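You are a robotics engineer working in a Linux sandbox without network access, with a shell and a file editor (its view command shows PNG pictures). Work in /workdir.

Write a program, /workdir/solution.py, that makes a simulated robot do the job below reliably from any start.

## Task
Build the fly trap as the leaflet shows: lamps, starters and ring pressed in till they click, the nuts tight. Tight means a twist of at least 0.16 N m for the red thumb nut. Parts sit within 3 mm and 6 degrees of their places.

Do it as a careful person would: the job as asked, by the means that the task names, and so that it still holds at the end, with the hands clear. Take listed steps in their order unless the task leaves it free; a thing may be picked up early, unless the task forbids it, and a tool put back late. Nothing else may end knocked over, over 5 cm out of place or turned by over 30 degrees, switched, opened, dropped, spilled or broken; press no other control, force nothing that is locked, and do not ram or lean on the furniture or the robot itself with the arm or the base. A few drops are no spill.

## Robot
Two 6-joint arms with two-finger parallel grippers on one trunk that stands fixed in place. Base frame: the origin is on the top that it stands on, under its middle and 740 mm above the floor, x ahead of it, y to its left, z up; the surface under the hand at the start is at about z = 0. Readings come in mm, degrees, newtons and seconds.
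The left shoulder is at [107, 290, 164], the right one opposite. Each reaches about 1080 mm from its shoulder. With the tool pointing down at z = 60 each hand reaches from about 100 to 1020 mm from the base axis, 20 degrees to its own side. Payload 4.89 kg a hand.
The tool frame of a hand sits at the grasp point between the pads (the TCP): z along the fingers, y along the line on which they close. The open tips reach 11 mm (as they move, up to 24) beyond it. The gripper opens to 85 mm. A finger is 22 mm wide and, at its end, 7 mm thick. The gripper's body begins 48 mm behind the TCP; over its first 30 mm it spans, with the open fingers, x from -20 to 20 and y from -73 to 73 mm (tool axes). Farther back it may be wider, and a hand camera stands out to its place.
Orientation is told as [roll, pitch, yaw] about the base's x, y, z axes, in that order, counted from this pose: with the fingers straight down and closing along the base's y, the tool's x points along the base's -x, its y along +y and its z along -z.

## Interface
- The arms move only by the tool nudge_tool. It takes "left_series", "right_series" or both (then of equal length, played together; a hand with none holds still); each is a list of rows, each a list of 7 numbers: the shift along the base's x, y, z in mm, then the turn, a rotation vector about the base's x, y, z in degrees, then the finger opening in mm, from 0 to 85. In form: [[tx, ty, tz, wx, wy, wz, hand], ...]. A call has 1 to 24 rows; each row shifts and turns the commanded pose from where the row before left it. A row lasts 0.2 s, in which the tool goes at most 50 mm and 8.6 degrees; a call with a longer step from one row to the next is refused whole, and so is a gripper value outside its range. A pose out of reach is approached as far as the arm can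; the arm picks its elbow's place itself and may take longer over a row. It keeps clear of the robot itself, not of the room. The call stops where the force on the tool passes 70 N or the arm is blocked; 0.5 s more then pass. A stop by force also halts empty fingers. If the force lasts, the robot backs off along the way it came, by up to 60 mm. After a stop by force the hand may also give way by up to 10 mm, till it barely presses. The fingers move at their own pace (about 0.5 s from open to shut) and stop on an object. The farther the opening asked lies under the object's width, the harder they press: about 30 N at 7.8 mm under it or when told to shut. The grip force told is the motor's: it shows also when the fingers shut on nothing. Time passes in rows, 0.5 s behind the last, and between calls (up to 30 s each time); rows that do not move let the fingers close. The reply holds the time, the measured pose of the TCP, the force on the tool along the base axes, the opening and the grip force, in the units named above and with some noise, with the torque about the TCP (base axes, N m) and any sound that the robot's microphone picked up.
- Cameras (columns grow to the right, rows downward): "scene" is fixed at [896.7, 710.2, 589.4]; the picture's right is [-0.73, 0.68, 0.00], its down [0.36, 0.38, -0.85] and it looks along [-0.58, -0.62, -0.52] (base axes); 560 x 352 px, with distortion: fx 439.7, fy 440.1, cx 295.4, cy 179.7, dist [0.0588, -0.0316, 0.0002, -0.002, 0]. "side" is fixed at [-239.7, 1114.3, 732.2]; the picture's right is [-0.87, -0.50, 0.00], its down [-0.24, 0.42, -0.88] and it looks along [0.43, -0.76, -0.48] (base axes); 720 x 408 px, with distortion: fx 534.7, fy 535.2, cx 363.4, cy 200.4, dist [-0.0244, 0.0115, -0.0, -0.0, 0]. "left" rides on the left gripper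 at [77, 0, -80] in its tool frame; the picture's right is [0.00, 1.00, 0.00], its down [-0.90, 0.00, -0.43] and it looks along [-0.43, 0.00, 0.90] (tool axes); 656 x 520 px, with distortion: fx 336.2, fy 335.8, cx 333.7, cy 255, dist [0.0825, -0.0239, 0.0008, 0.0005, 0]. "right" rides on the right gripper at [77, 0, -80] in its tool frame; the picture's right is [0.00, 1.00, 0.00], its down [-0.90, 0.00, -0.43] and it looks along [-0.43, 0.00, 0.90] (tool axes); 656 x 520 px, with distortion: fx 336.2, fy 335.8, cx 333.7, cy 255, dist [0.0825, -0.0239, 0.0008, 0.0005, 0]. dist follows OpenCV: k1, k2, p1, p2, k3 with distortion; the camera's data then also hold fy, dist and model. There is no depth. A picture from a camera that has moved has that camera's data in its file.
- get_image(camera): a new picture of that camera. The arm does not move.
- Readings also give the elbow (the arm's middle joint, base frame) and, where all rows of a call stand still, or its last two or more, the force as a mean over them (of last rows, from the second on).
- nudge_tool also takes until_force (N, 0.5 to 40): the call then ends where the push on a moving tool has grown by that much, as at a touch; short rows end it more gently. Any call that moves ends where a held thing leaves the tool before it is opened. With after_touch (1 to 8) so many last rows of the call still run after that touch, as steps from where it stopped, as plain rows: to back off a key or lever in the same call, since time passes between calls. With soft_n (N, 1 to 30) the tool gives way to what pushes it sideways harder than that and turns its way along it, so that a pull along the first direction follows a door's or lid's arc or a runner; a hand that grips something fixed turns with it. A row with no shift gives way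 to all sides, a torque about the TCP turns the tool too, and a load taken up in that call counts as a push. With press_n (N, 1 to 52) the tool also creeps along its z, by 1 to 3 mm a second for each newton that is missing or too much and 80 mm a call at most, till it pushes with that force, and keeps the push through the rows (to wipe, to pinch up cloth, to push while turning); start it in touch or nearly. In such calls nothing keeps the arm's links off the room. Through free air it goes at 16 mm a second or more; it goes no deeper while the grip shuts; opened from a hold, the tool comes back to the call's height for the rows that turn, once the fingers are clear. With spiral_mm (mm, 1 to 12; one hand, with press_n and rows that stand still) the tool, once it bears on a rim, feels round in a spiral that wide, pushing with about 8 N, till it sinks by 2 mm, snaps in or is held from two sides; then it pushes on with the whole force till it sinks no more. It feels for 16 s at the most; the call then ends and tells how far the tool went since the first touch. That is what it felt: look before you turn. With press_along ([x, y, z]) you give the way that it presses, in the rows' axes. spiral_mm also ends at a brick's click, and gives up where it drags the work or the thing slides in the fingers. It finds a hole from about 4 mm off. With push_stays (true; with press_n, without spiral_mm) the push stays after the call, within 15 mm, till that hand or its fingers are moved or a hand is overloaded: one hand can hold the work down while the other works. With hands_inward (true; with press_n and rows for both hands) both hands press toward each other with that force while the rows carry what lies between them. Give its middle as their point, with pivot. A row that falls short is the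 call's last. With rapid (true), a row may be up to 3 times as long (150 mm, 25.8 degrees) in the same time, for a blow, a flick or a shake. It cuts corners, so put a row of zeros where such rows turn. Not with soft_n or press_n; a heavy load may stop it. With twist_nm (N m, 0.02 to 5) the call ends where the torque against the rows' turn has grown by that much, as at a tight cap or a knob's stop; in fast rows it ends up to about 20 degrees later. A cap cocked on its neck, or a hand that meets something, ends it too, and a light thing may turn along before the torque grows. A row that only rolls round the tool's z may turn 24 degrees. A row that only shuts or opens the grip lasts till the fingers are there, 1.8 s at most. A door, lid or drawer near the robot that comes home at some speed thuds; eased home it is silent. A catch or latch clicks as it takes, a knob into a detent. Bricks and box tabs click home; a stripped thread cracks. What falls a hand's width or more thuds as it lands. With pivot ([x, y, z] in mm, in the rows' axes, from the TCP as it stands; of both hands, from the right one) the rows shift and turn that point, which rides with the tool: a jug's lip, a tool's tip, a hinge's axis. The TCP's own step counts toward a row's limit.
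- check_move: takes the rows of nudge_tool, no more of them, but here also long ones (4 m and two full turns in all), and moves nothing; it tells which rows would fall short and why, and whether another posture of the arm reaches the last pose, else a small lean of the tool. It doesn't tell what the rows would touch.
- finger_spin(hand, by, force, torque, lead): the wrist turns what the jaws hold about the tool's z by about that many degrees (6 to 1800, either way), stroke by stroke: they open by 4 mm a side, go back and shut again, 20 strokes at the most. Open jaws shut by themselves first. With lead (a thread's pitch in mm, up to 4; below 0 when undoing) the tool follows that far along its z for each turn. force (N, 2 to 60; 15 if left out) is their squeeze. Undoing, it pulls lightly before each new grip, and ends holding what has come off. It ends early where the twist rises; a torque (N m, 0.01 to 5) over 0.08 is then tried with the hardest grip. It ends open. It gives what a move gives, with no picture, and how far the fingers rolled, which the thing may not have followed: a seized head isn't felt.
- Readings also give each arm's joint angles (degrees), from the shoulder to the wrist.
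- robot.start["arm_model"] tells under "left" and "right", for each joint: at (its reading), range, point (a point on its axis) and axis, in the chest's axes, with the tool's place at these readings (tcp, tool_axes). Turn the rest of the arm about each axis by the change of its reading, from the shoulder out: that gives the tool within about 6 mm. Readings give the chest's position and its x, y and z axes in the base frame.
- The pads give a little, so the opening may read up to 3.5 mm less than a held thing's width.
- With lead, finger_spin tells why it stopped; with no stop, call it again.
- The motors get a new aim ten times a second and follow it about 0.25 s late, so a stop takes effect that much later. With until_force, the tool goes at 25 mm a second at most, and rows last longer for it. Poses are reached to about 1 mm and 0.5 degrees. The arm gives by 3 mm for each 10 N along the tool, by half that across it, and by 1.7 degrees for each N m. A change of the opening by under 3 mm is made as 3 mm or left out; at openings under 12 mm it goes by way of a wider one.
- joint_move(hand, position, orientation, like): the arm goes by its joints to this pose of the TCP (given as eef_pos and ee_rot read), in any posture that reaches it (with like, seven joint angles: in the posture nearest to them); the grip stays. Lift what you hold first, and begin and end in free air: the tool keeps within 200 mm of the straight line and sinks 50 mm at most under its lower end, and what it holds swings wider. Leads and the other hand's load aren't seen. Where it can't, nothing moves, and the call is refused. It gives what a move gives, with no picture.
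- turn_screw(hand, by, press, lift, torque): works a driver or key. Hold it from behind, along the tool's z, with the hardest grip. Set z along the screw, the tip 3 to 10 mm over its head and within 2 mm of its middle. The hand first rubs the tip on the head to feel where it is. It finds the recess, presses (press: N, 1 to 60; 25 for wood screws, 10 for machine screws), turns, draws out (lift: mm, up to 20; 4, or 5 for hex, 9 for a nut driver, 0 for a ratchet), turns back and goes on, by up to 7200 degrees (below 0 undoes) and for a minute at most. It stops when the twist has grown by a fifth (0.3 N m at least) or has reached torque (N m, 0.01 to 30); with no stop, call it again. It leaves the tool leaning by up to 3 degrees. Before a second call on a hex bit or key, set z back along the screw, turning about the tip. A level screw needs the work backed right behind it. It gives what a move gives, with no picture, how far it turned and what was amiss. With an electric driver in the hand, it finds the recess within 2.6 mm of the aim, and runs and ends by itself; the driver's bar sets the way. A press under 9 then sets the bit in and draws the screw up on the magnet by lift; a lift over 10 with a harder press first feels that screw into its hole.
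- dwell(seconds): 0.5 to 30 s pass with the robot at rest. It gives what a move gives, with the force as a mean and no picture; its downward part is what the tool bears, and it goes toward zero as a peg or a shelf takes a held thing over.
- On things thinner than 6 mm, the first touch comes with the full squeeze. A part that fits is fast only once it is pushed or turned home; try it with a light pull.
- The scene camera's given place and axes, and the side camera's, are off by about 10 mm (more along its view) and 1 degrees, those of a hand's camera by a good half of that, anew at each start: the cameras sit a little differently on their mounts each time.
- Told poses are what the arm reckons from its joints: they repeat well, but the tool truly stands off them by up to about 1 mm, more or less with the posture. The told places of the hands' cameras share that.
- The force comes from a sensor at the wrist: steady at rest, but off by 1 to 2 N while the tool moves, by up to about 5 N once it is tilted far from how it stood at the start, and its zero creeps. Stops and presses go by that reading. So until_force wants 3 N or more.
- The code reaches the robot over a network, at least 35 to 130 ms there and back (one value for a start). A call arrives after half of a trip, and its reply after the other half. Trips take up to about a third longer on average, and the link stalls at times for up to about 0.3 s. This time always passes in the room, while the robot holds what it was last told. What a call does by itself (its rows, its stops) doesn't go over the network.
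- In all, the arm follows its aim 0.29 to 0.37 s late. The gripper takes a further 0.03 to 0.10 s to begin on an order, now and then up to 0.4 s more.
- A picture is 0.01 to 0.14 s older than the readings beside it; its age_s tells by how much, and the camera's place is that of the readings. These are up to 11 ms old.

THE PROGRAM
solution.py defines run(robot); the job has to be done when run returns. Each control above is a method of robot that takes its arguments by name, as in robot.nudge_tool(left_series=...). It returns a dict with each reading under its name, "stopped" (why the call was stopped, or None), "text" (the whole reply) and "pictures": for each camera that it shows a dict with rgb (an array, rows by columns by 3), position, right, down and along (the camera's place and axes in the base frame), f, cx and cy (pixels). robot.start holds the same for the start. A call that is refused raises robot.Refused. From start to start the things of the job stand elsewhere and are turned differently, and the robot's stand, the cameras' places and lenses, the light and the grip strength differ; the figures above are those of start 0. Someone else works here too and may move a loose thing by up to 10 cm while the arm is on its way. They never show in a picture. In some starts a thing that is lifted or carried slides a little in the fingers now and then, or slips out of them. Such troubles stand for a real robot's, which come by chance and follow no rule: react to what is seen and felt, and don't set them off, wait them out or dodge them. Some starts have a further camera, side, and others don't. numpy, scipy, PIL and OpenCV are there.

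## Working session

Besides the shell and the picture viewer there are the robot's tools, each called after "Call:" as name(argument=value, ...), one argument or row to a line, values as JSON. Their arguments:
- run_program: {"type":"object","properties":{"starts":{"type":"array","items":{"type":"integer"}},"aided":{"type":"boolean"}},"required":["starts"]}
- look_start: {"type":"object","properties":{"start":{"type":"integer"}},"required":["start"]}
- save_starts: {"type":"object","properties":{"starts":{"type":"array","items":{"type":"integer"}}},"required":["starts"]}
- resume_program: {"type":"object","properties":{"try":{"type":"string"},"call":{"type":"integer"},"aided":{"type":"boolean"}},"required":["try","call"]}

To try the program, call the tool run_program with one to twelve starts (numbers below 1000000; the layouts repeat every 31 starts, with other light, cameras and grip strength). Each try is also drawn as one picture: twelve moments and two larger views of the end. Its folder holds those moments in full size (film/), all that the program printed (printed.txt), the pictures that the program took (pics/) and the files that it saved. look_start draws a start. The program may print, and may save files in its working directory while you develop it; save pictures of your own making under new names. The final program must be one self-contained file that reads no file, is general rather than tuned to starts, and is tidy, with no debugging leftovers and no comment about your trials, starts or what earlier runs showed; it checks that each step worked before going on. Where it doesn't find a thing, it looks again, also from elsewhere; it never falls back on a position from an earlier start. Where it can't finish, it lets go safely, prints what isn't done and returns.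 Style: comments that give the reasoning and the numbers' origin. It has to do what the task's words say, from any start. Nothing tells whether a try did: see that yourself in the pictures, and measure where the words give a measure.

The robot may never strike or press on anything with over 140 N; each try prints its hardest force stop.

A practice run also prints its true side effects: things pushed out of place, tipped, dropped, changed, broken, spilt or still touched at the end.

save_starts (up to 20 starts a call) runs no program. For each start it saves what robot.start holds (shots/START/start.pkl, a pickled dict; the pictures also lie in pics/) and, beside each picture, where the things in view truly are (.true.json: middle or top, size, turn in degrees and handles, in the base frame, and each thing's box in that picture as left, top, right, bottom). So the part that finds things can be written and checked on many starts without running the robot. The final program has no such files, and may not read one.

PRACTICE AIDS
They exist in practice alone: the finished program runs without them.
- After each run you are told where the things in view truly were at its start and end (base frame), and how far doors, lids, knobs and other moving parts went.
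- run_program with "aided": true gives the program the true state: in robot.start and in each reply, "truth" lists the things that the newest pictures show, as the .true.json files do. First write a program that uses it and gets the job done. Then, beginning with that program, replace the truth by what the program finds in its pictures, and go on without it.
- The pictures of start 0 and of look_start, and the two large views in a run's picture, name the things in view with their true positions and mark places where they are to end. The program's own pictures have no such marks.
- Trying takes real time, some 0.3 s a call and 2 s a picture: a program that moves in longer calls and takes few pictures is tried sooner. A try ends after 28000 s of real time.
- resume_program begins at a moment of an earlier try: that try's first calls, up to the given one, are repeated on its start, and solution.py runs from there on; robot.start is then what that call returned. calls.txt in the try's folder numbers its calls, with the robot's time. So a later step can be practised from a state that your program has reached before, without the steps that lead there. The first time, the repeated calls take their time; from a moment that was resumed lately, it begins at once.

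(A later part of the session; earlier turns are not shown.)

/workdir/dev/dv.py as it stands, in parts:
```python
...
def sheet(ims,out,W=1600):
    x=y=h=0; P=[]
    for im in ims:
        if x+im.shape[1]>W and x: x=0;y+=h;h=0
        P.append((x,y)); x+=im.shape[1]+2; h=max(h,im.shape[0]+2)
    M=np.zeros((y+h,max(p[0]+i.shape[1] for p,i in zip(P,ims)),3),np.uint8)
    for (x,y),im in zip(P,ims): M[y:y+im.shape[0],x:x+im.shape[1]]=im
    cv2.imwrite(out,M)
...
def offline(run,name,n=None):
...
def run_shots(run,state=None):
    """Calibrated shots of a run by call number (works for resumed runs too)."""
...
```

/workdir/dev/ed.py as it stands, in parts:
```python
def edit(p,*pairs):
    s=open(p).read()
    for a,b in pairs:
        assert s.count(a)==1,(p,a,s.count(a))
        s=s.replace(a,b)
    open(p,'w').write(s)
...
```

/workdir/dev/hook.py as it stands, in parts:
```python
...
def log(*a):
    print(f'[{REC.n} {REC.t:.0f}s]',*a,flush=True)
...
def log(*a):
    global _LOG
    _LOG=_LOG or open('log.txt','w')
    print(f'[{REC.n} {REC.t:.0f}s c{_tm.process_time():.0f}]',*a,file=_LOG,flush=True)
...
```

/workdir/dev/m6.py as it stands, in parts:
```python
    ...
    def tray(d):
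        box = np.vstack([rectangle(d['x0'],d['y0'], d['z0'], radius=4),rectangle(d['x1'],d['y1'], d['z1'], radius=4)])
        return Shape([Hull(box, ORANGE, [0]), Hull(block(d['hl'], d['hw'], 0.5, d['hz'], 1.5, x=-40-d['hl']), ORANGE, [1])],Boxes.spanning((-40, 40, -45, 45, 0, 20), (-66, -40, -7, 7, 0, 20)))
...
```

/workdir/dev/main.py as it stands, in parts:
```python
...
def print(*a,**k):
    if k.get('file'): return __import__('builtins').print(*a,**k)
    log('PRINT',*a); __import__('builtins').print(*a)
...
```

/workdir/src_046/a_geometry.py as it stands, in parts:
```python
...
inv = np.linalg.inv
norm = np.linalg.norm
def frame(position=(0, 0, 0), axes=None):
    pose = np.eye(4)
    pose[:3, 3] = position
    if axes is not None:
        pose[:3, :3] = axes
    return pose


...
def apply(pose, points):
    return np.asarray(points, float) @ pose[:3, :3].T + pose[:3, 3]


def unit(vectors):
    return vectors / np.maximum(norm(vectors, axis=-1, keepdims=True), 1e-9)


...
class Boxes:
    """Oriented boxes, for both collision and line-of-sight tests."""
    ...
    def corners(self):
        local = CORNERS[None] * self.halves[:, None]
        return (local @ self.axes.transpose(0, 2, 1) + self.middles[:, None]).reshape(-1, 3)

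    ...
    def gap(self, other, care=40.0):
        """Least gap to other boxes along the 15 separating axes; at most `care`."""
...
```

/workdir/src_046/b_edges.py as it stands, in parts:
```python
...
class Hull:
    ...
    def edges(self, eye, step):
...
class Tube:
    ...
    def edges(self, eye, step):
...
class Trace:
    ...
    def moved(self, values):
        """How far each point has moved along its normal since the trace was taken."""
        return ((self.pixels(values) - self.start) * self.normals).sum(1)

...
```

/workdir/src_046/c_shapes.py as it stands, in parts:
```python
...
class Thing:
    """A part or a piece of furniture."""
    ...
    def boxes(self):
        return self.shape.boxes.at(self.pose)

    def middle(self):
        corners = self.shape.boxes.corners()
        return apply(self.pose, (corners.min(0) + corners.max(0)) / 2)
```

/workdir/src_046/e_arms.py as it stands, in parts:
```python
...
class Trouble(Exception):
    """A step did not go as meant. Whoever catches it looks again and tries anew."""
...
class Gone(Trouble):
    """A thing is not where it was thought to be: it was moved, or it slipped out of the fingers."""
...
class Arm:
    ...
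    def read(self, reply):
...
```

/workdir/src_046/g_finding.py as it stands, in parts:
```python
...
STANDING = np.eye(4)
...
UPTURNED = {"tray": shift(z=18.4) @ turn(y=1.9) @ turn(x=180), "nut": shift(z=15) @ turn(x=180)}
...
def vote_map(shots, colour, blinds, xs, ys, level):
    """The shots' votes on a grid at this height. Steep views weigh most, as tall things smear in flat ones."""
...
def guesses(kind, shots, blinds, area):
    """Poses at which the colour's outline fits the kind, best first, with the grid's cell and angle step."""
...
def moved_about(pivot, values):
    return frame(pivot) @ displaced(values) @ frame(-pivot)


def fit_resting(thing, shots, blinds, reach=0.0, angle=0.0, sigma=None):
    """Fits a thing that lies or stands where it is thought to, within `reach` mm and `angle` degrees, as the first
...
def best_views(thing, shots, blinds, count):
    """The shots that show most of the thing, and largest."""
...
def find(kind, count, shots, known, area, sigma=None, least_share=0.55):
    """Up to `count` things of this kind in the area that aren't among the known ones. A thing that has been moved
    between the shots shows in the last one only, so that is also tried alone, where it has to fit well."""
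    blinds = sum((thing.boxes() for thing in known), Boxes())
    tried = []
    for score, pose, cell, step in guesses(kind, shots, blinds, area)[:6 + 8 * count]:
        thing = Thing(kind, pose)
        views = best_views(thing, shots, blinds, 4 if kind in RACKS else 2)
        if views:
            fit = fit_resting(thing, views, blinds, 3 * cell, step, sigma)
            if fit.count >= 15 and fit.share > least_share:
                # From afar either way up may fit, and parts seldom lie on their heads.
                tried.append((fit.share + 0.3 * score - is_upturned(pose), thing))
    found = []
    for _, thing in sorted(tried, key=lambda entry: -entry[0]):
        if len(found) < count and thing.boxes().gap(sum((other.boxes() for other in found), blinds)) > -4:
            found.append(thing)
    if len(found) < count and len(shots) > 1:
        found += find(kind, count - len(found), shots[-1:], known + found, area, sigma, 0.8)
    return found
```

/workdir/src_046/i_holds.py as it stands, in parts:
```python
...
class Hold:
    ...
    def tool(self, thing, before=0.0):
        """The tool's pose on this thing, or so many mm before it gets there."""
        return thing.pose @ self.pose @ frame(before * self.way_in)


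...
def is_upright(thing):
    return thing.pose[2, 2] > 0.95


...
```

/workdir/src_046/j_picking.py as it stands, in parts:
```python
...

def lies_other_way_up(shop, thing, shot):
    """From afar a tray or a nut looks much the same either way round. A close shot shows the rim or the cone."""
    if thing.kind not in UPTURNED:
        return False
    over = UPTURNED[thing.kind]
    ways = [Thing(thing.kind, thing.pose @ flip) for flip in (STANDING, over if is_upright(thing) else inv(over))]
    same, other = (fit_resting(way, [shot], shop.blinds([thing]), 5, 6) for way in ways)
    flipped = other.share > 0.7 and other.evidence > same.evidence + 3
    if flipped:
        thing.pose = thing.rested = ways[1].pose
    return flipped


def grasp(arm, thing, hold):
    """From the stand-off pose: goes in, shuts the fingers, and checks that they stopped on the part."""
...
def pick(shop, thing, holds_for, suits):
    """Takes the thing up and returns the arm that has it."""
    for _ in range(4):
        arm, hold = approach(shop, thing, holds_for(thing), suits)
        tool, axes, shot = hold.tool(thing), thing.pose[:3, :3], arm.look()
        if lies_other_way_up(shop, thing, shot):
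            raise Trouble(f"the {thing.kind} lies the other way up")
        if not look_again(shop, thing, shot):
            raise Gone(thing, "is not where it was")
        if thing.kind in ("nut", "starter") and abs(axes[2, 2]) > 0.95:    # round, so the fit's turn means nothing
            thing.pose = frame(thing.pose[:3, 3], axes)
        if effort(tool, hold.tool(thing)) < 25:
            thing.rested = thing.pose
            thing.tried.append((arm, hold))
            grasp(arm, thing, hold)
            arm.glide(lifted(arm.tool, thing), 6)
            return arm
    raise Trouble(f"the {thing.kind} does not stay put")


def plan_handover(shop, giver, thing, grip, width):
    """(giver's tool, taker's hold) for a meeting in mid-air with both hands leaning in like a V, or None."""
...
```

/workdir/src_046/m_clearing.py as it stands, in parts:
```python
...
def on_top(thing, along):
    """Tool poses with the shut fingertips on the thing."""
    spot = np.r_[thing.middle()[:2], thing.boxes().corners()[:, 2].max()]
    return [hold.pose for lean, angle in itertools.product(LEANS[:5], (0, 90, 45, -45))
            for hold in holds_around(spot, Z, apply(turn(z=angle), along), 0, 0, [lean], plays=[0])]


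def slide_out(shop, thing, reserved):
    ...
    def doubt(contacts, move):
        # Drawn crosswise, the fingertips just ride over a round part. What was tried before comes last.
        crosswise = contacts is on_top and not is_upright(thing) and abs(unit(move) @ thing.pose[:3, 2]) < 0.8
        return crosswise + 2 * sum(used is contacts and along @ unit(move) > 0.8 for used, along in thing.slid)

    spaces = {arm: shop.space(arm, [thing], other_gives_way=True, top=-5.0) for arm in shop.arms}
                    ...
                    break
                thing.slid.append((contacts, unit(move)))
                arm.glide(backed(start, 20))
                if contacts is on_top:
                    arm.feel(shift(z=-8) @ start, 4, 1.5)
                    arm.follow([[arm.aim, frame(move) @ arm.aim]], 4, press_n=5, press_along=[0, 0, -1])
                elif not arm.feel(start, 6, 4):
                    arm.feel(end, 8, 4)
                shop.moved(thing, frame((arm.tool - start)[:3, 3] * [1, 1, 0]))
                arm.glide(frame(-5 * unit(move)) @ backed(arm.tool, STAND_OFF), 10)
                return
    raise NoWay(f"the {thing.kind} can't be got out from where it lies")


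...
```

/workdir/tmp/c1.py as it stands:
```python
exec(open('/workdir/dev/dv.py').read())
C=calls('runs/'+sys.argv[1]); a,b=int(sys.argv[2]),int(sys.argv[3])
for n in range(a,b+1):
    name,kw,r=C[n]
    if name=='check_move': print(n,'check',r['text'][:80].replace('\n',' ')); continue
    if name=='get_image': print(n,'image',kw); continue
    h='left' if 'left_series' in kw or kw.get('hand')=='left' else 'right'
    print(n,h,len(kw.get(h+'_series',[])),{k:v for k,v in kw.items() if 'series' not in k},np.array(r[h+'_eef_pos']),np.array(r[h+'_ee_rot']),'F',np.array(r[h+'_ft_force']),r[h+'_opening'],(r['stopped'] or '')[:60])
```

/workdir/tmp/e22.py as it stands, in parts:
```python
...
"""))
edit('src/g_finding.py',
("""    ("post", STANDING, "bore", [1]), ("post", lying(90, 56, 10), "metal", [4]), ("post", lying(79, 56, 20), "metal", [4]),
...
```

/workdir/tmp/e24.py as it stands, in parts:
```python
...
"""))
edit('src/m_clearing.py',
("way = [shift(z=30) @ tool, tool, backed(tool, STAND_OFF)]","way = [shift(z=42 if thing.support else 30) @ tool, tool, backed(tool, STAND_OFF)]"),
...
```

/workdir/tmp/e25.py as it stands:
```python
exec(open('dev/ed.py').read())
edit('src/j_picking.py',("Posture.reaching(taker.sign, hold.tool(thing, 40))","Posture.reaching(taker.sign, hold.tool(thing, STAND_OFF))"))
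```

View /workdir/tmp/v1.jpg

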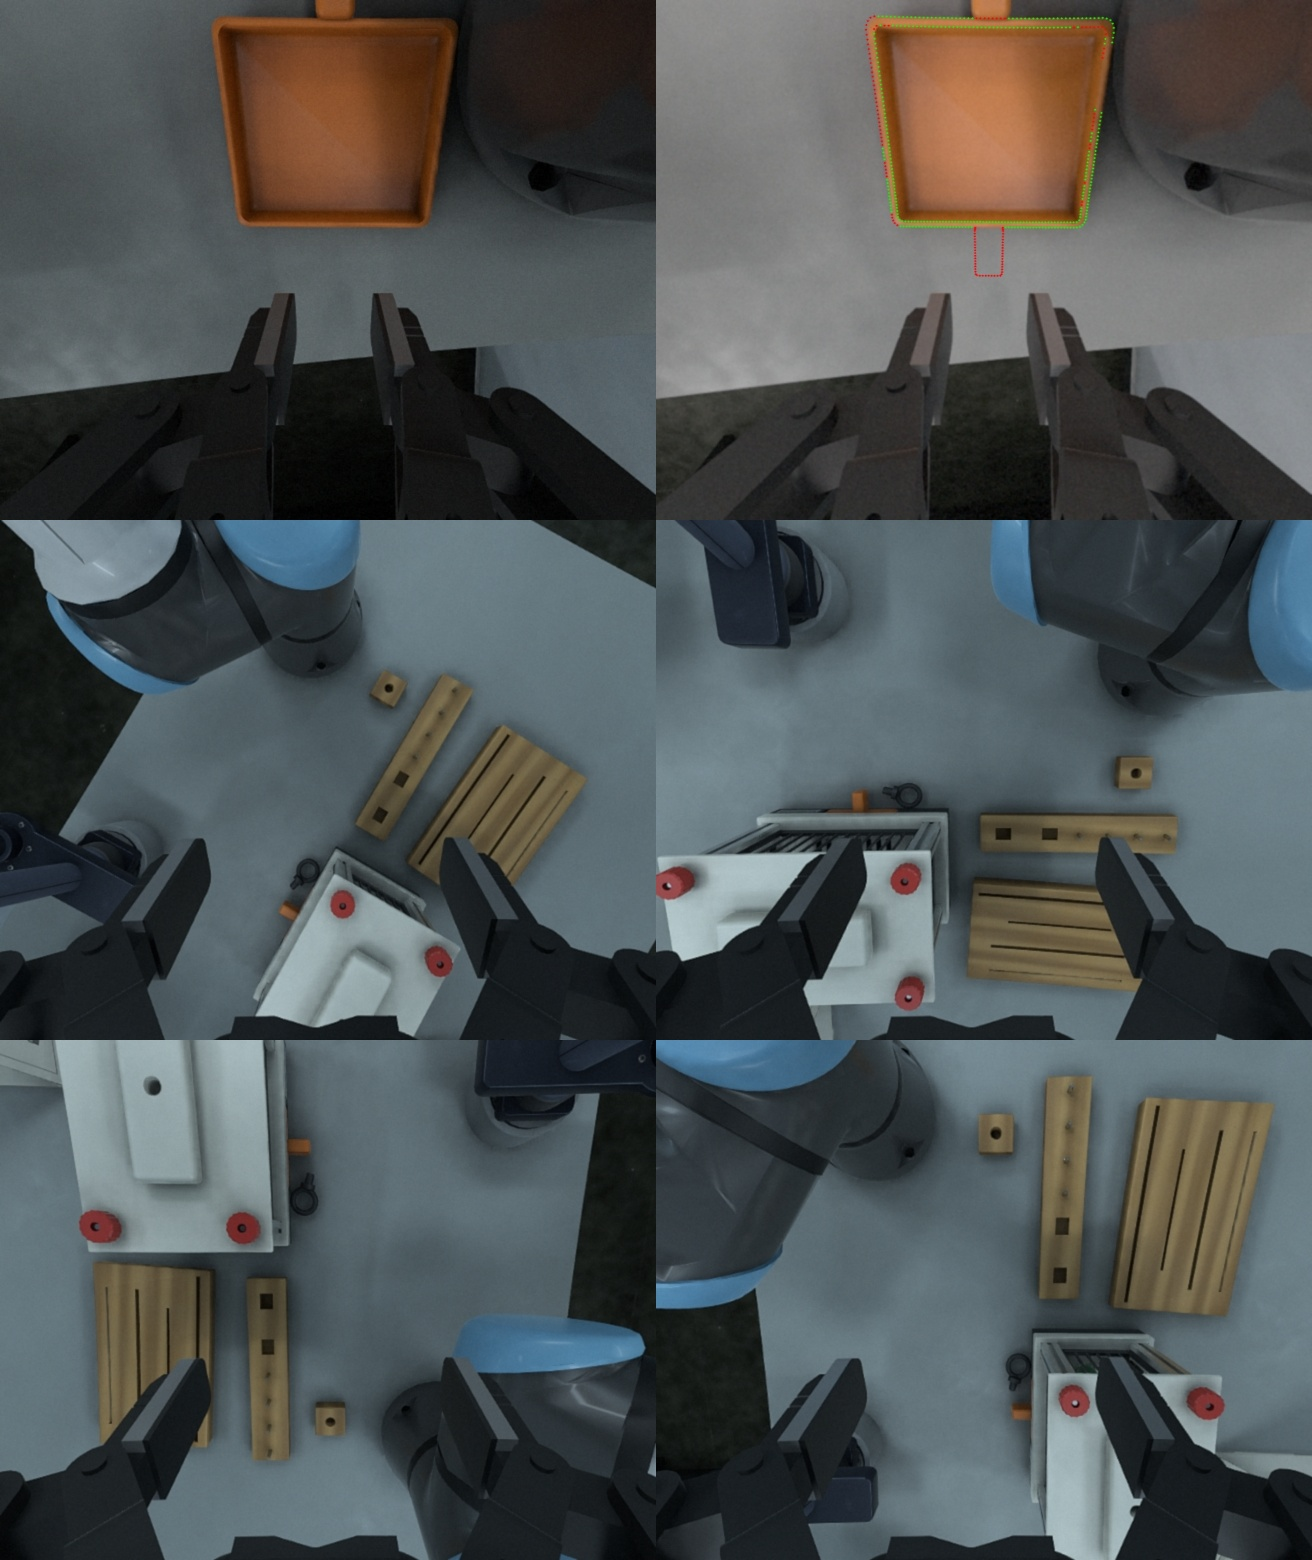

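```bash
cd /workdir && cat dev/dv.py; ls tmp/c1.py; python tmp/c1.py 046_start78 1000 1012 | cut -c1-300; grep -n "def moved" -A12 src/f_paths.py; ls runs/046_start78/state_t*
```

```text
# loads the solution's modules into one namespace + debug helpers
import glob,pickle,json,os,sys
import numpy as np
np.set_printoptions(precision=2,suppress=True,linewidth=170)
for _f in sorted(glob.glob('/workdir/src/*.py')): exec(compile(open(_f).read(),_f,'exec'))
def _told(p):
    return frame(p['position'],Rotation.from_matrix(np.stack([p['right'],p['down'],p['along']],1)).as_matrix())
def _tool(r,h): return frame(r[h+'_eef_pos'],Rotation.from_euler('xyz',r[h+'_ee_rot'],degrees=True).as_matrix()@np.diag([-1.,1,-1]))
def loadshot(f,fix=np.zeros(6)):
    r=pickle.load(open(f,'rb')); h,p=list(r['pictures'].items())[0]
    M=shift(77,0,-80)@turn(y=-25.5)@turn(z=90); tool=frame(r[h+'_eef_pos'],_told(p)[:3,:3]@M[:3,:3].T)
    s=Shot(p,tool@M@displaced(fix),tool,r[h+'_opening']); s.told=tool@M; s.side=h; return s
def orth(s,pose,ur,vr,k=6,grid=10,gain=110):
    U,V=np.meshgrid(np.arange(ur[0],ur[1],1/k),np.arange(vr[0],vr[1],1/k))
    im=np.clip(s.colours(s.project(apply(pose,np.stack([U,V,0*U],-1))))*gain,0,255).astype(np.uint8)[...,::-1].copy(); ov=im.copy()
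    for a in np.arange(np.ceil(ur[0]/grid)*grid,ur[1],grid):
        x=int(round((a-ur[0])*k)); cv2.line(ov,(x,0),(x,im.shape[0]),(0,255,255),1)
        for m in (im,ov): cv2.putText(m,'%g'%a,(x+1,10),0,0.35,(0,255,0))
    for a in np.arange(np.ceil(vr[0]/grid)*grid,vr[1],grid):
        y=int(round((a-vr[0])*k)); cv2.line(ov,(0,y),(im.shape[1],y),(0,255,255),1)
        for m in (im,ov): cv2.putText(m,'%g'%a,(1,y-1),0,0.35,(0,255,0))
    return cv2.addWeighted(im,0.7,ov,0.3,0)
def overlay(fit,k=0,zoom=3,crop=True,pad=25):
    t=fit.trace(2.0)[k]; at,w=t.edges(1.3); s=t.shot
    im=np.clip(s.rgb*110,0,255).astype(np.uint8)[...,::-1]
    a=np.zeros(2,int); b=np.array([s.width,s.height])
    if crop and len(t.start): a=np.maximum(t.start.min(0)-pad,0).astype(int); b=np.minimum(t.start.max(0)+pad,b).astype(int)
    im=cv2.resize(im[a[1]:b[1],a[0]:b[0]],None,fx=zoom,fy=zoom,interpolation=cv2.INTER_CUBIC)
    for p,o,ww in zip(t.start,at,w):
        q=((p-a+0.5)*zoom-0.5)*8
        cv2.circle(im,(int(q[0]),int(q[1])),8,(0,255,0) if abs(o)<1 and ww>0.25 else (0,0,255),-1,cv2.LINE_AA,3)
    return im
def sheet(ims,out,W=1600):
    x=y=h=0; P=[]
    for im in ims:
        if x+im.shape[1]>W and x: x=0;y+=h;h=0
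        P.append((x,y)); x+=im.shape[1]+2; h=max(h,im.shape[0]+2)
    M=np.zeros((y+h,max(p[0]+i.shape[1] for p,i in zip(P,ims)),3),np.uint8)
    for (x,y),im in zip(P,ims): M[y:y+im.shape[0],x:x+im.shape[1]]=im
    cv2.imwrite(out,M)
def calls(run):
    f=open(f'{run}/calls.pkl','rb'); out=[]
    while True:
        try: out.append(pickle.load(f))
        except EOFError: return out
def picture(run,n,C=None):
    C=C or calls(run); h,p=list(C[n][2]['pictures'].items())[0]; p=dict(p)
    p['rgb']=cv2.imread(f'{run}/c{n:04d}_{h}.png')[...,::-1].copy(); return h,p
def survey_shots(run):
    C=calls(run); out=[]
    for n,h,tool,op,m,hv,ax in pickle.load(open(f'{run}/shots.pkl','rb')):
        s=Shot(picture(run,n,C)[1],tool@MOUNT,tool,op); s.robot=Boxes(m,hv,ax); s.side=h; s.n=n; out.append(s)
    return out
def calibrated(run):
    S=survey_shots(run); fx=pickle.load(open(f'{run}/fix.pkl','rb'))
    for s in S: s.eye=s.tool@MOUNT@displaced(fx[s.side])
    return S,fx
class Fake:
    """Kinematics-only robot for planning offline."""
    class Refused(Exception): pass
    def __init__(s,reply):
        s.start=dict(reply); s.start['text']=''; s.rows=0
    def check_move(s,**kw):
        for h in ('left','right'):
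            if h+'_series' in kw:
                t=_tool(s.start,h)
                for row in kw[h+'_series']:
                    t=stepped(t,np.array(row[:6]))
                    if foot_room(t,s.start[h+'_opening'])<94: return {'text':"would fall short: robot's body"}
        return {'text':'every row is in reach'}
    def nudge_tool(s,**kw):
        r=s.start
        for h,sg in (('left',1),('right',-1)):
            if h+'_series' in kw:
                t=_tool(r,h)
                for row in kw[h+'_series']: t=stepped(t,np.array(row[:6])); s.rows+=1
                p=Posture.reaching(sg,t)
                r[h+'_eef_pos']=t[:3,3]; r[h+'_ee_rot']=Rotation.from_matrix((t@DOWN)[:3,:3]).as_euler('xyz',degrees=True)
                if p: r[h+'_joint angles']=np.insert(p.joints,2,0)
                r[h+'_opening']=max(row[6],getattr(s,h+'_width',0))
        r['stopped']=None
        return r
def offline(run,name,n=None):
    st=pickle.load(open(f'/workdir/runs/{run}/state_{name}.pkl','rb'))
    if 'reply' in st and n is None: reply=st['reply']
    else:
        C=calls(f'/workdir/runs/{run}'); reply=[c[2] for c in C[:n or st['n']] if 'left_eef_pos' in c[2]][-1]
    shop=Workshop(Fake(reply)); shop.wall=st['wall']; shop.unseen=Boxes()
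    for d in st['things']:
        t=Thing(d['kind'],d['pose']); t.__dict__.update(d); shop.things.append(t)
    shop.base=[t for t in shop.things if t.kind=='base'][0]
    for t in shop.things: t.support=shop.base if getattr(t,'on_base',None) is not None else None if t.support is None else shop.things[t.support]
    for a,d in zip(shop.arms,st['arms']):
        a.camera_fix,a.asked,a.grip=d['fix'],d['asked'],d['grip']
        if d['held'] is not None: a.held=shop.things[d['held']]; a.hold=Hold.__new__(Hold); a.hold.__dict__.update(d['hold'])
    return shop
def run_shots(run,state=None):
    """Calibrated shots of a run by call number (works for resumed runs too)."""
    run='/workdir/runs/'+run; C=calls(run)
    st=pickle.load(open(sorted(glob.glob(run+'/state_*.pkl'))[0],'rb')); fix=dict(zip(('left','right'),[a['fix'] for a in st['arms']]))
    L=pickle.load(open(f'{run}/shots.pkl','rb'))
    off=min(int(os.path.basename(f)[1:5]) for f in glob.glob(run+'/c[0-9]*.png'))-[k for k,c in enumerate(C) if c[2].get('pictures') and k][0]
    class Lazy(dict):
        def __missing__(s,m):
            n,h,tool,op,mm,hv,ax=[l for l in L if l[0]==m][0]
            p=dict(C[n-off][2]['pictures'][h]); p['rgb']=cv2.imread(f'{run}/c{n:04d}_{h}.png')[...,::-1].copy()
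            t=Shot(p,tool@MOUNT@displaced(fix[h]),tool,op); t.robot=Boxes(mm,hv,ax); t.n=n; t.side=h; s[m]=t; return t
    S=Lazy(); S.numbers=[l[0] for l in L]; S.reply=lambda n: C[n-off][2]
    return S
tmp/c1.py
1000 image {'camera': 'left'}
1001 right 1 {} [ 367.1 -247.1  393.6] [-0.2 24.9 -0.4] F [0.6 1.  0.2] 0.0 
1002 check every row is in reach
1003 right 17 {} [200.   93.3  93.4] [ -0.1 -25.2  15.1] F [-1.1  1.1  1.9] 0.0 
1004 right 4 {} [216.4  97.1  56.9] [ -0.1 -25.2  15.1] F [-1.7  1.1  1.9] 0.0 
1005 right 19 {'until_force': 4} [222.   98.2  39.7] [ -0.1 -25.2  15.1] F [-1.4  0.8  2. ] 0.0 stopped in row 16 (right hand): the force on the tool change
1006 right 16 {'press_n': 5, 'press_along': [0, 0, -1]} [205.7 157.5  29.1] [ -0.2 -25.2  15.1] F [-1.4  0.8  2.2] 0.0 
1007 right 15 {'press_n': 5, 'press_along': [0, 0, -1]} [190.7 213.2  26.4] [ -0.2 -25.2  15.2] F [-1.2 -1.2  5.6] 0.0 
1008 right 6 {} [167.6 201.7  77.4] [ -0.1 -25.2  15.1] F [-1.4  0.7  1.7] 0.0 
1009 check every row is in reach
1010 right 22 {} [172.4  -9.2 584.7] [ 8.6 -4.3 -8.8] F [-1.1  1.   1.1] 0.0 
1011 right 21 {} [ 242.6 -315.7  652. ] [  0.1   0.5 -68.6] F [0.1 1.7 0.9] 0.0 
1012 check every row is in reach
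203:    def moved(self, support, change):
204-        """Notes that a thing has moved, with all that stands on it."""
205-        for thing in [support] + self.load_of(support):
206-            thing.pose = thing.rested = change @ thing.pose
207-
208-    def boxes(self, but=(), top=0.0):
209-        room = Boxes.spanning((-900, 1200, -900, 900, -60, top), (-900, 1500, -1200, self.wall, 0, 1500))
210-        return sum((thing.boxes() for thing in self.standing(but)), room + MAST + self.unseen)
211-
212-    def blinds(self, but=()):
213-        return sum((thing.boxes() for thing in self.things if thing not in but), Boxes())
214-
215-    def space(self, arm, but=(), other_gives_way=False, top=0.0):
runs/046_start78/state_trouble145.pkl
runs/046_start78/state_trouble311.pkl
runs/046_start78/state_trouble398.pkl
runs/046_start78/state_trouble971.pkl
```

```bash
cd /workdir && sed -n 1,135p src/c_shapes.py
```

```text
# ----------------------------------------------------------------------------
# The kit. All sizes were measured on it with the calibrated hand cameras.
# Each part's frame has z up as it stands in the trap, and the origin under its middle.
# The base's x points from the tray's opening to the card, its y along the long side.
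# ----------------------------------------------------------------------------
DECK = 45.0
ROD_TOP = 170.0
RODS = [(x, y) for x in (53.0, -53.0) for y in (93.0, -93.0)]
SOCKET_X, LAMP_Y, STARTER_Y, SLOT_X = -8.0, 26.8, 66.0, 27.9
WOOD = (0.6, 0.0, -0.6, 0)
HOLLOW = (-1.0, 0.0, 0.0, 0)    # the tint of a recess in a red or orange part


def base_shape():
    marks = [rectangle(8.8, 3.0, DECK, -34.0, (k - 3.5) * 11.73, 2.9) for k in range(8)]    # vents
    marks += [rectangle(7.05, 8.95, DECK, SOCKET_X, y) for y in (LAMP_Y, -LAMP_Y)]
    marks += [circle(11.5, DECK, SOCKET_X, y) for y in (STARTER_Y, -STARTER_Y)]
    marks += [rectangle(10.4, 10.4, DECK, x, y) for x, y in RODS]
    marks += [rectangle(1.5, 65.7, DECK, SLOT_X)]
    pieces = [Mark(mark, DARK, [0]) for mark in marks] + [Hull(block(70, 110, 27, DECK, 2), BRIGHT, [0])]
    pieces += [Hull(lathe((3, ROD_TOP - 14), (3, ROD_TOP), x=x, y=y), GREY, range(5)) for x, y in RODS]
    rods = [(x - 3, x + 3, y - 3, y + 3, DECK, ROD_TOP) for x, y in RODS]
    return Shape(pieces, Boxes.spanning((-70, 70, -110, 110, 0, DECK), *rods))


def tray_shape():
    box = np.vstack([rectangle(39.2, 43.8, 0.3, radius=4), rectangle(40, 45.1, 17, radius=4)])
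    return Shape([Hull(box, ORANGE, [0]), Hull(block(12.8, 6.7, 0.5, 19.7, 1.5, x=-52.8), ORANGE, [1]),
                  Mark(rectangle(37.4, 42.4, 17, radius=2), HOLLOW, [0])],
                 Boxes.spanning((-40, 40, -45, 45, 0, 17), (-66, -40, -7, 7, 0, 20)))


def lamp_shape():
    tubes = [Hull(lathe((6, 27.3), (6, 96), (4.2, 100.5), (2.1, 102), y=y), BLUE, [2]) for y in (7.4, -7.4)]
    return Shape([Hull(block(6.7, 8.6, 0, 9.5, 0.7), GREY, [0]), Hull(block(9.2, 18, 9.5, 27.3, 2.5), GREY, [1])]
                 + tubes, Boxes.spanning((-6.5, 6.5, -8.5, 8.5, 0, 9.5), (-9.5, 9.5, -18, 18, 9.5, 27.3),
                                         (-6, 6, -13.4, 13.4, 27.3, 102)))


def starter_shape():
    return Shape([Hull(lathe((9, 0), (10.55, 1.5), (10.55, 34.5), (9, 36)), GREEN, [0])],
                 Boxes.spanning((-10.5, 10.5, -10.5, 10.5, 0, 36)))


def ring_shape():
    angles = np.radians(np.arange(-50, 231, 4))
    line = np.c_[np.zeros(len(angles)), 13.9 * np.cos(angles), 33 + 13.9 * np.sin(angles)]
    return Shape([Hull(lathe((3.7, 0), (5, 2.5), (5, 13.8)), DARK, [0]),
                  Hull(lathe((8.8, 13.8), (8.8, 18.2)), DARK, [1]), Tube(line, 3.3, DARK, [2])],
                 Boxes.spanning((-5, 5, -5, 5, 0, 13.8), (-8, 8, -8, 8, 13.8, 18.2), (-3.3, 3.3, -16, 16, 19.5, 50)))


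def nut_shape():
    return Shape([Hull(lathe((7.5, 0), (11.8, 4), (11.8, 13.9), (10.7, 15)), RED, [0]),
                  Mark(circle(3.3, 15), HOLLOW, [0]), Mark(circle(3.3, 0)[::-1], HOLLOW, [0])],
                 Boxes.spanning((-11, 11, -11, 11, 0, 15)))


def post_shape():
    side = np.array([[10, -9.5, 0], [10, -2.65, 0], [6, -2.65, 0], [6, 2.65, 0], [10, 2.65, 0], [10, 9.5, 0]])
    section = np.vstack([apply(turn(z=90 * k), side) for k in range(4)])
    ends = [Mark(section + 112 * Z, GREY, [0]), Mark(circle(3.4, 112), DARK, [0]),
            Mark(section[::-1], GREY, [0]), Mark(circle(3.4, 0)[::-1], DARK, [0])]
    return Shape(ends + [Hull(block(9.9, 9.9, 0, 112), GREY, [0])], Boxes.spanning((-10, 10, -10, 10, 0, 112)))


def panel_shape(thickness, width, height, tint):
    return Shape([Hull(block(thickness / 2, width / 2, 0, height), tint, [0])],
                 Boxes.spanning((-thickness / 2, thickness / 2, -width / 2, width / 2, 0, height)))


def roof_shape():
    pieces = [Hull(block(71.8, 111.8, 0, 4), GREY, [0]), Mark(circle(5.4, 24), DARK, [0, 1])]
    pieces += [Mark(circle(3.5, 4, x, y), DARK, [0]) for x, y in RODS]
    return Shape(pieces, Boxes.spanning((-72, 72, -112, 112, 0, 4), (-22, 22, -60, 60, 4, 24)))


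def board_shape(half_x, half_y, height):
    return Shape([Hull(block(half_x, half_y, 0, height, 2), WOOD, [0])],
                 Boxes.spanning((-half_x, half_x, -half_y, half_y, 0, height)))


def easel_shape():
    """The leaflet, 425 x 297 mm, leans back by 30 degrees; its stand fills the room behind.
    Only its lowest 40 mm are looked for, since the rest smears on a map of the table."""
    lean = shift(-11, 0, 5) @ turn(y=30)
    face = Boxes.spanning((-1, 8, -213, 213, -5, 40), (-1, 60, -213, 213, 40, 298)).at(lean)
    return Shape([Hull(apply(lean, block(0.5, 212.5, 0, 40)), BRIGHT, [0, 2])],
                 face + Boxes.spanning((55, 190, -213, 213, 0, 110)))


SHAPES = {
    "base": base_shape(), "tray": tray_shape(), "lamp": lamp_shape(), "starter": starter_shape(),
    "card": panel_shape(3, 130, 105, YELLOW), "post": post_shape(),
    "wide grille": panel_shape(4, 172, 106, DARK), "narrow grille": panel_shape(4, 92, 106, DARK),
    "roof": roof_shape(), "nut": nut_shape(), "ring": ring_shape(),
    "panel board": board_shape(67.5, 117.6, 22), "post board": board_shape(24.5, 124.4, 17),
    "block": board_shape(19.5, 19.5, 20), "easel": easel_shape(),
}
# The two racks: a board, and where the parts stand in it.
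RACKS = {
    "panel rack": [("panel board", shift()), ("card", shift(-18, 0, 6)), ("narrow grille", shift(-54, 61, 6)),
                   ("narrow grille", shift(-54, -61, 6)), ("wide grille", shift(18, 0, 6)),
                   ("wide grille", shift(54, 0, 6))],
    "post rack": [("post board", shift())] + [("post", shift(0, y, 16)) for y in (2, 38, 74, 110)],
}


def rack_shape(kind, tell_tales):
    """A full rack. The board looks the same turned half round; the tell-tale marks on its load don't."""
    board = SHAPES[RACKS[kind][0][0]]
    return Shape(board.pieces + tell_tales, sum((SHAPES[part].boxes.at(pose) for part, pose in RACKS[kind]), Boxes()))


SHAPES["panel rack"] = rack_shape("panel rack", [Hull(block(1.5, 65, 60, 111, x=-18), YELLOW, range(6))])
SHAPES["post rack"] = rack_shape("post rack", [Mark(rectangle(8, 9, 16, y=y), DARK, [0]) for y in (-35, -95)]
                                 + [Mark(circle(3.4, 128, y=y), DARK, range(5)) for y in (2, 38, 74, 110)])


class Thing:
    """A part or a piece of furniture."""

    def __init__(self, kind, pose, support=None):
        self.kind, self.shape, self.pose = kind, SHAPES[kind], pose
        self.support = support      # the rack that it stands in, or the base once it is built in
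        self.rested = pose          # where it last stood or lay
        self.tried = []             # the arms and holds that have been used on it
        self.slid = []              # the ways in which the fingers have tried to slide it

    def boxes(self):
        return self.shape.boxes.at(self.pose)

    def middle(self):
        corners = self.shape.boxes.corners()
        return apply(self.pose, (corners.min(0) + corners.max(0)) / 2)
```

```bash
cd /workdir && cat > tmp/t30.py <<'E'
exec(open('dev/dv.py').read())
shop=offline('046_start78','trouble971'); S=run_shots('046_start78')
ring=[t for t in shop.things if t.kind=='ring'][0]
known=[t for t in shop.things if t is not ring]
blinds=sum((t.boxes() for t in known),Boxes())
ims=[]
for ns in ([979],[979,983],[979,983,987],[1000],[1015],[1015,1019],[1015,1019,1023],[1023]):
    shots=[S[n] for n in ns]
    area=(100,400,0,300)
    G=guesses('ring',shots,blinds,area)
    print(ns,[(round(float(g[0]),2),g[1][:2,3].round()) for g in G[:4]])
    for score,pose,cell,step in G[:3]:
        th=Thing('ring',pose); views=best_views(th,shots,blinds,2)
        if views:
            fit=fit_resting(th,views,blinds,3*cell,step); print('    ',th.middle().round(),fit.count,round(fit.share,2),th.boxes().gap(blinds))
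    v=vote_map(shots,'dark',blinds,np.arange(170,300,1.0),np.arange(30,170,1.0),9)
    ims.append(cv2.resize(cv2.cvtColor((127+127*v).astype(np.uint8),cv2.COLOR_GRAY2BGR),None,fx=2,fy=2))
sheet(ims,'tmp/v1.jpg',1150)
E
timeout 300 python tmp/t30.py; grep -v "STATE\|fit_" runs/046_start102/log.txt | grep -B6 -A3 "met something" | cut -c1-200
```

```text
[979] [(0.91, array([229.,  79.])), (0.71, array([257., 133.])), (0.62, array([222., 111.]))]
     [234. 102.   7.] 46 0.91 -4.1801561403345175
     [242. 115.   7.] 43 0.72 -11.350881234297233
     [237.  90.   7.] 44 0.41 -7.91963667855854
[979, 983] [(0.87, array([226.,  79.])), (0.72, array([255., 134.])), (0.67, array([220., 116.]))]
     [234. 102.   7.] 95 0.94 -4.4267750860085755
     [242. 116.   7.] 84 0.76 -10.278243770161211
     [235.  96.   7.] 92 0.23 -7.386579000413128
[979, 983, 987] [(0.86, array([227.,  80.])), (0.7, array([255., 134.])), (0.59, array([396., 184.]))]
     [234. 102.   7.] 100 0.93 -4.423923536455334
     [243. 115.   7.] 80 0.81 -13.29049151292584
     [375. 182.   7.] 67 0.06 -7.583826540065857
[1000] [(0.94, array([227.,  82.])), (0.68, array([260., 136.])), (0.61, array([399., 183.])), (0.59, array([333., 169.]))]
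     [234. 102.   7.] 41 0.93 -3.9748316018756924
     [242. 114.   7.] 31 0.77 -11.945795428569753
     [374. 181.   7.] 32 0.06 -6.590757291897631
[1015] [(0.83, array([226.,  82.])), (0.76, array([249., 138.])), (0.69, array([223., 123.])), (0.64, array([390., 188.]))]
     [234. 102.   7.] 51 0.86 -4.154018318225923
     [241. 116.   7.] 38 0.76 -6.523365028152895
     [234.  98.   7.] 46 0.2 -6.723358516261925
[1015, 1019] [(0.82, array([226.,  80.])), (0.8, array([251., 140.])), (0.69, array([223., 122.])), (0.61, array([396., 188.]))]
     [234. 102.   7.] 98 0.89 -4.262388881576243
     [241. 116.   7.] 76 0.84 -8.41054472764008
     [233.  98.   7.] 95 0.19 -6.571551573792206
[1015, 1019, 1023] [(0.8, array([231.,  81.])), (0.77, array([251., 140.])), (0.61, array([396., 188.])), (0.58, array([338., 169.]))]
     [234. 102.   7.] 98 0.89 -4.244899858899714
     [241. 116.   7.] 76 0.84 -8.41054472764008
     [374. 184.   7.] 53 0.09 -9.057444578493744
[1023] [(0.82, array([227.,  82.])), (0.72, array([246., 137.])), (0.69, array([224., 123.])), (0.56, array([338., 171.]))]
     [234. 103.   7.] 45 0.91 -4.3939179198829095
     [240. 116.   7.] 45 0.64 -4.285701917567792
     [235.  97.   7.] 43 0.16 -7.497576280006889
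[585 899s c72]    stop on way to -5: out 0.6 [52.9  -0.5  45.57 -0.07  0.07  0.21] F [-0.  -0.7  0.9]
[591 904s c73]   seat out -0.3
[591 904s c73] SEAT 11 wide grille build_in real 1520
[599 918s c73]   picked left 3.6 cost 0.0 F [ 0.2 -0.8 -0.1]
[603 924s c73]   hover left watched True [-52.32   0.17 191.42   0.14  -0.13  -0.22]
[608 930s c75] build_in:2521 / put_in:2172 / line_up:1955
[608 930s c75] PRINT wide grille: the wide grille met something on its way in
[615 945s c75]   hover left watched True [-52.31  -0.82 191.1   -0.21  -0.07   0.2 ]
[620 952s c77] build_in:2521 / put_in:2172 / line_up:1955
[620 952s c77] PRINT wide grille: the wide grille met something on its way in
[626 958s c77]   hover left watched True [-53.68  -0.53 190.99  -0.33   0.12   0.21]
[639 981s c80]    stop on way to -5: out 0.0 [-52.45   0.14  45.04   0.37  -0.01  -0.03] F [ 0.39 -1.3   1.5 ]
[645 986s c81]   seat out -0.4
```

View /workdir/tmp/v1.jpg

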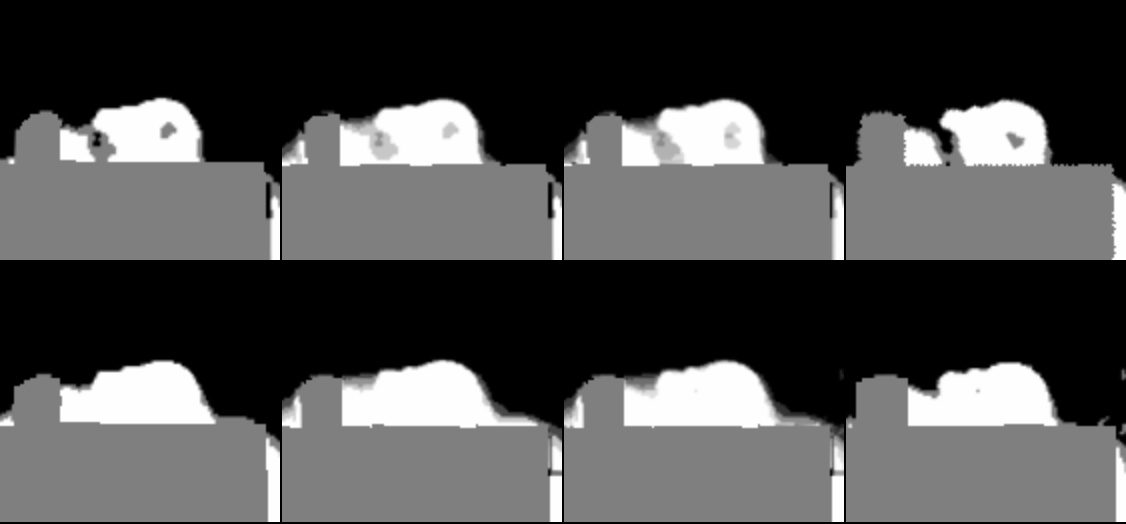

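```bash
cd /workdir && cat > tmp/e1.py <<'E'
exec(open('dev/ed.py').read())
edit('src/g_finding.py',
('''            if fit.count >= 15 and fit.share > least_share:
''','''            # A round part reaches into a known thing with the corners of its boxes; a clear fit is allowed more of that.
            apart = thing.boxes().gap(blinds) > (-9 if fit.share > 0.8 else -4)
            if apart and fit.count >= 15 and fit.share > least_share:
'''),
('''        if len(found) < count and thing.boxes().gap(sum((other.boxes() for other in found), blinds)) > -4:
''','''        if len(found) < count and all(thing.boxes().gap(other.boxes()) > -4 for other in found):
'''))
edit('src/j_picking.py',
('''def lies_other_way_up(shop, thing, shot):
    """From afar a tray or a nut looks much the same either way round. A close shot shows the rim or the cone."""
    if thing.kind not in UPTURNED:
        return False
    over = UPTURNED[thing.kind]
    ways = [Thing(thing.kind, thing.pose @ flip) for flip in (STANDING, over if is_upright(thing) else inv(over))]
    same, other = (fit_resting(way, [shot], shop.blinds([thing]), 5, 6) for way in ways)
    flipped = other.share > 0.7 and other.evidence > same.evidence + 3
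    if flipped:
        thing.pose = thing.rested = ways[1].pose
    return flipped
''','''def lies_otherwise(shop, thing, shot):
    """From afar a tray or a nut looks much the same either way up, and an arm may have hidden the tray's handle.
    A close shot shows the rim, the cone and the handle. Tells whether the pose had to be changed."""
    def weighed(way):
        fit = fit_resting(way, [shot], shop.blinds([thing]), 5, 6)
        return fit.evidence, fit.share

    if thing.kind not in UPTURNED:
        return False
    over = UPTURNED[thing.kind]
    flips = (STANDING, over if is_upright(thing) else inv(over))
    angles = (0, 90, 180, 270) if thing.kind == "tray" else (0,)
    ways = [Thing(thing.kind, moved_about(thing.pose[:3, 3], (0, 0, 0, 0, 0, angle)) @ thing.pose @ flip)
            for angle in angles for flip in flips]
    evidence, shares = np.transpose([weighed(way) for way in ways])
    # What was thought so far wins a near tie, and a turn has to be worth half of the handle's edges.
    best = np.argmax(evidence - [0, 3, *[15] * (len(ways) - 2)])
    changed = best > 0 and shares[best] > 0.7
    if changed:
        thing.pose = thing.rested = ways[best].pose
    return changed
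'''),
('''        if lies_other_way_up(shop, thing, shot):
            raise Trouble(f"the {thing.kind} lies the other way up")
''','''        if lies_otherwise(shop, thing, shot):
            raise Trouble(f"the {thing.kind} lies otherwise than it seemed from afar")
'''),
('''            thing.tried.append((arm, hold))
            grasp(arm, thing, hold)
''','''            thing.tried.append((arm, hold))
            try:
                grasp(arm, thing, hold)
            except Trouble as trouble:
                if len(thing.tried) % 3 == 0:    # this close view misleads, so it is sought afresh from elsewhere
                    raise Gone(thing, "keeps evading the fingers") from trouble
                raise
'''))
edit('src/m_clearing.py',
('''    """Tool poses with the shut fingertips on the thing."""
    spot = np.r_[thing.middle()[:2], thing.boxes().corners()[:, 2].max()]
''','''    """Tool poses with the shut fingertips on the thing, or in the ring's eye, which they just fit."""
    spot = np.r_[thing.middle()[:2], thing.boxes().corners()[:, 2].max()]
    if thing.kind == "ring":
        spot = apply(thing.pose, (0, 0, 33)) + 3 * Z
'''),
('''        # Drawn crosswise, the fingertips just ride over a round part. What was tried before comes last.
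        crosswise = contacts is on_top and not is_upright(thing) and abs(unit(move) @ thing.pose[:3, 2]) < 0.8
''','''        # Drawn crosswise, the fingertips just ride over a round part. What was tried before comes last.
        round_on_top = contacts is on_top and thing.kind != "ring" and not is_upright(thing)
        crosswise = round_on_top and abs(unit(move) @ thing.pose[:3, 2]) < 0.8
'''),
('''                shop.moved(thing, frame((arm.tool - start)[:3, 3] * [1, 1, 0]))
''','''                thing.rested, thing.pose = thing.pose, frame((arm.tool - start)[:3, 3] * [1, 1, 0]) @ thing.pose
'''))
E
python tmp/e1.py; cat > tmp/t31.py <<'E'
exec(open('dev/dv.py').read())
import re
for run in sys.argv[1:]:
    L=open(f'runs/{run}/log.txt').read().split('SEAT 1 ')[0]
    shop=offline(run,'before0'); S=run_shots(run); tray=[t for t in shop.things if t.kind=='tray'][0]
    for n in map(int,re.findall(r'fit_resting < look_again \[(\d+)\]',L)):
        if norm(S[n].tool[:3,3]-tray.middle())<125:
            over=UPTURNED['tray']; E=[]
            for a in (0,90,180,270):
                for f in (STANDING,over):
                    w=Thing('tray',moved_about(tray.pose[:3,3],(0,0,0,0,0,a))@tray.pose@f); E.append(fit_resting(w,[S[n]],shop.blinds([tray]),5,6).evidence)
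            print(run,n,np.round(E),lies_otherwise(shop,tray,S[n]),tray.middle().round(),flush=True); break
E
(timeout 200 python tmp/t31.py 046_start{106,49,50,51,78,79,101} > tmp/o1.txt 2>&1 &  timeout 200 python tmp/t31.py 046_start{102,103,105,107,108} 044_start{93,94} > tmp/o2.txt 2>&1; wait); cat tmp/o1.txt tmp/o2.txt; python tmp/c1.py 046_start102 603 621 | cut -c1-150; grep -n "def line_up" -A32 src/k_watching.py
```

```text
046_start106 95 [121.  21. -21.  20. 149.  38. -20.  -2.] True [  52. -291.   10.]
046_start49 94 [223.  77.  55.  28. 205.  97.  49.  14.] False [ 222. -236.   10.]
046_start50 115 [196.  63.   9.  14. 174.  22. -42.   1.] False [152. -30.  10.]
046_start51 92 [81. 56. -5. -5. 37. -1. -4. -5.] False [ 180. -274.   10.]
046_start78 129 [179.  66.  -3. -14. 133.  21.   9.  -1.] False [ 152. -268.   10.]
046_start79 75 [213.  46.  21.   5. 195.  19.  28.  15.] False [199.  11.  10.]
046_start101 96 [102.  24.  -6. -11.  57.   1.  -8.  -8.] False [160. -75.  10.]
046_start102 93 [159.  43.   9. -14. 122.  15.  12. -17.] False [ 240. -355.   10.]
046_start103 116 [144.  56.  10. -10. 121.  42. -10. -15.] False [ 100. -130.   10.]
046_start105 75 [87. 27. -7. -9. 50.  1. -6. -7.] False [173. -56.  10.]
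046_start107 93 [179.  64.  46.  23. 160.  17.  38.   2.] False [ 256. -243.   10.]
046_start108 90 [180.  33.  -3.  -4. 167.  22.   7.   3.] False [201. 180.  10.]
044_start93 76 [193.  45. -26.   0. 177.   7.  14.  12.] False [ 183. -117.   10.]
044_start94 75 [187.  40.  22.  14. 167.  23.  13.   4.] False [207. -54.  10.]
603 right 4 {} [412.3 -98.8 287.6] [ -0.5 -39.5 179.5] F [0.8 2.3 1.5] 84.8 
604 left 2 {} [323.4 -99.3 290.2] [ -0.1   0.2 -90.2] F [ 0.3 -1.1  0.4] 3.6 
605 image {'camera': 'left'}
606 right 2 {} [412.4 -98.7 287.3] [ -0.5 -39.5 179.5] F [0.8 2.4 1.9] 84.8 
607 image {'camera': 'right'}
608 left 8 {'until_force': 7} [323.1 -84.4 265.6] [  0.    0.7 -90.2] F [ 0.4 -0.5  0. ] 3.6 stopped in row 8 (left hand): the force on the tool chang
609 left 7 {'until_force': 10} [322.8 -84.5 290.7] [ -0.1   0.  -90.2] F [ 0.2 -0.9 -0.1] 3.6 
610 left 7 {'until_force': 10} [322.7 -84.5 316.1] [ -0.1   0.  -90.2] F [ 0.1 -0.9 -0.1] 3.6 
611 check every row is in reach
612 left 2 {} [322.8 -79.5 289.7] [ -0.5  -0.3 -89.7] F [ 0.3 -0.9  0.5] 3.6 
613 check every row is in reach
614 right 19 {} [ 350.  -243.3  632.6] [ 8.9 -0.4 78.7] F [-0.5  1.1  1. ] 84.8 
615 right 19 {} [ 234.8 -124.2  286.7] [ -0.6 -39.6  14.6] F [-0.6 -1.8  0.8] 84.8 
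616 left 2 {} [322.8 -79.4 289.7] [ -0.1   0.  -89.7] F [ 0.2 -0.9  0.3] 3.6 
617 image {'camera': 'left'}
618 right 2 {} [ 234.8 -124.4  286.8] [ -0.5 -39.6  14.6] F [-0.6 -1.6  0.5] 84.8 
619 image {'camera': 'right'}
620 left 9 {'until_force': 7} [322.9 -94.7 264.5] [ -0.3  -2.6 -89.7] F [ 0.1 -0.9  0.2] 3.6 stopped in row 9 (left hand): the force on the tool chang
621 left 7 {'until_force': 10} [323.1 -94.  289.4] [ -0.4  -3.3 -89.7] F [-0.1 -1.2 -0.1] 3.6 
82:def line_up(shop, arm, place, watched):
83-    """Measures the part in the hand and moves it to `place` on the base, until a look finds little to correct.
84-    The ring is measured from afar only: close up, its black plug merges with the black hole."""
85-    for _ in range(4):
86-        measure_grip(shop, arm, sight(shop, arm, watched))
87-        goal = shop.base.pose @ place @ inv(arm.grip)
88-        off = effort(arm.tool, goal)
89-        if arm.feel(goal, 7, 5):
90-            raise Trouble(f"the {arm.held.kind} met something on its way in")
91-        if off < 7 or arm.held.kind == "ring":
92-            return
```

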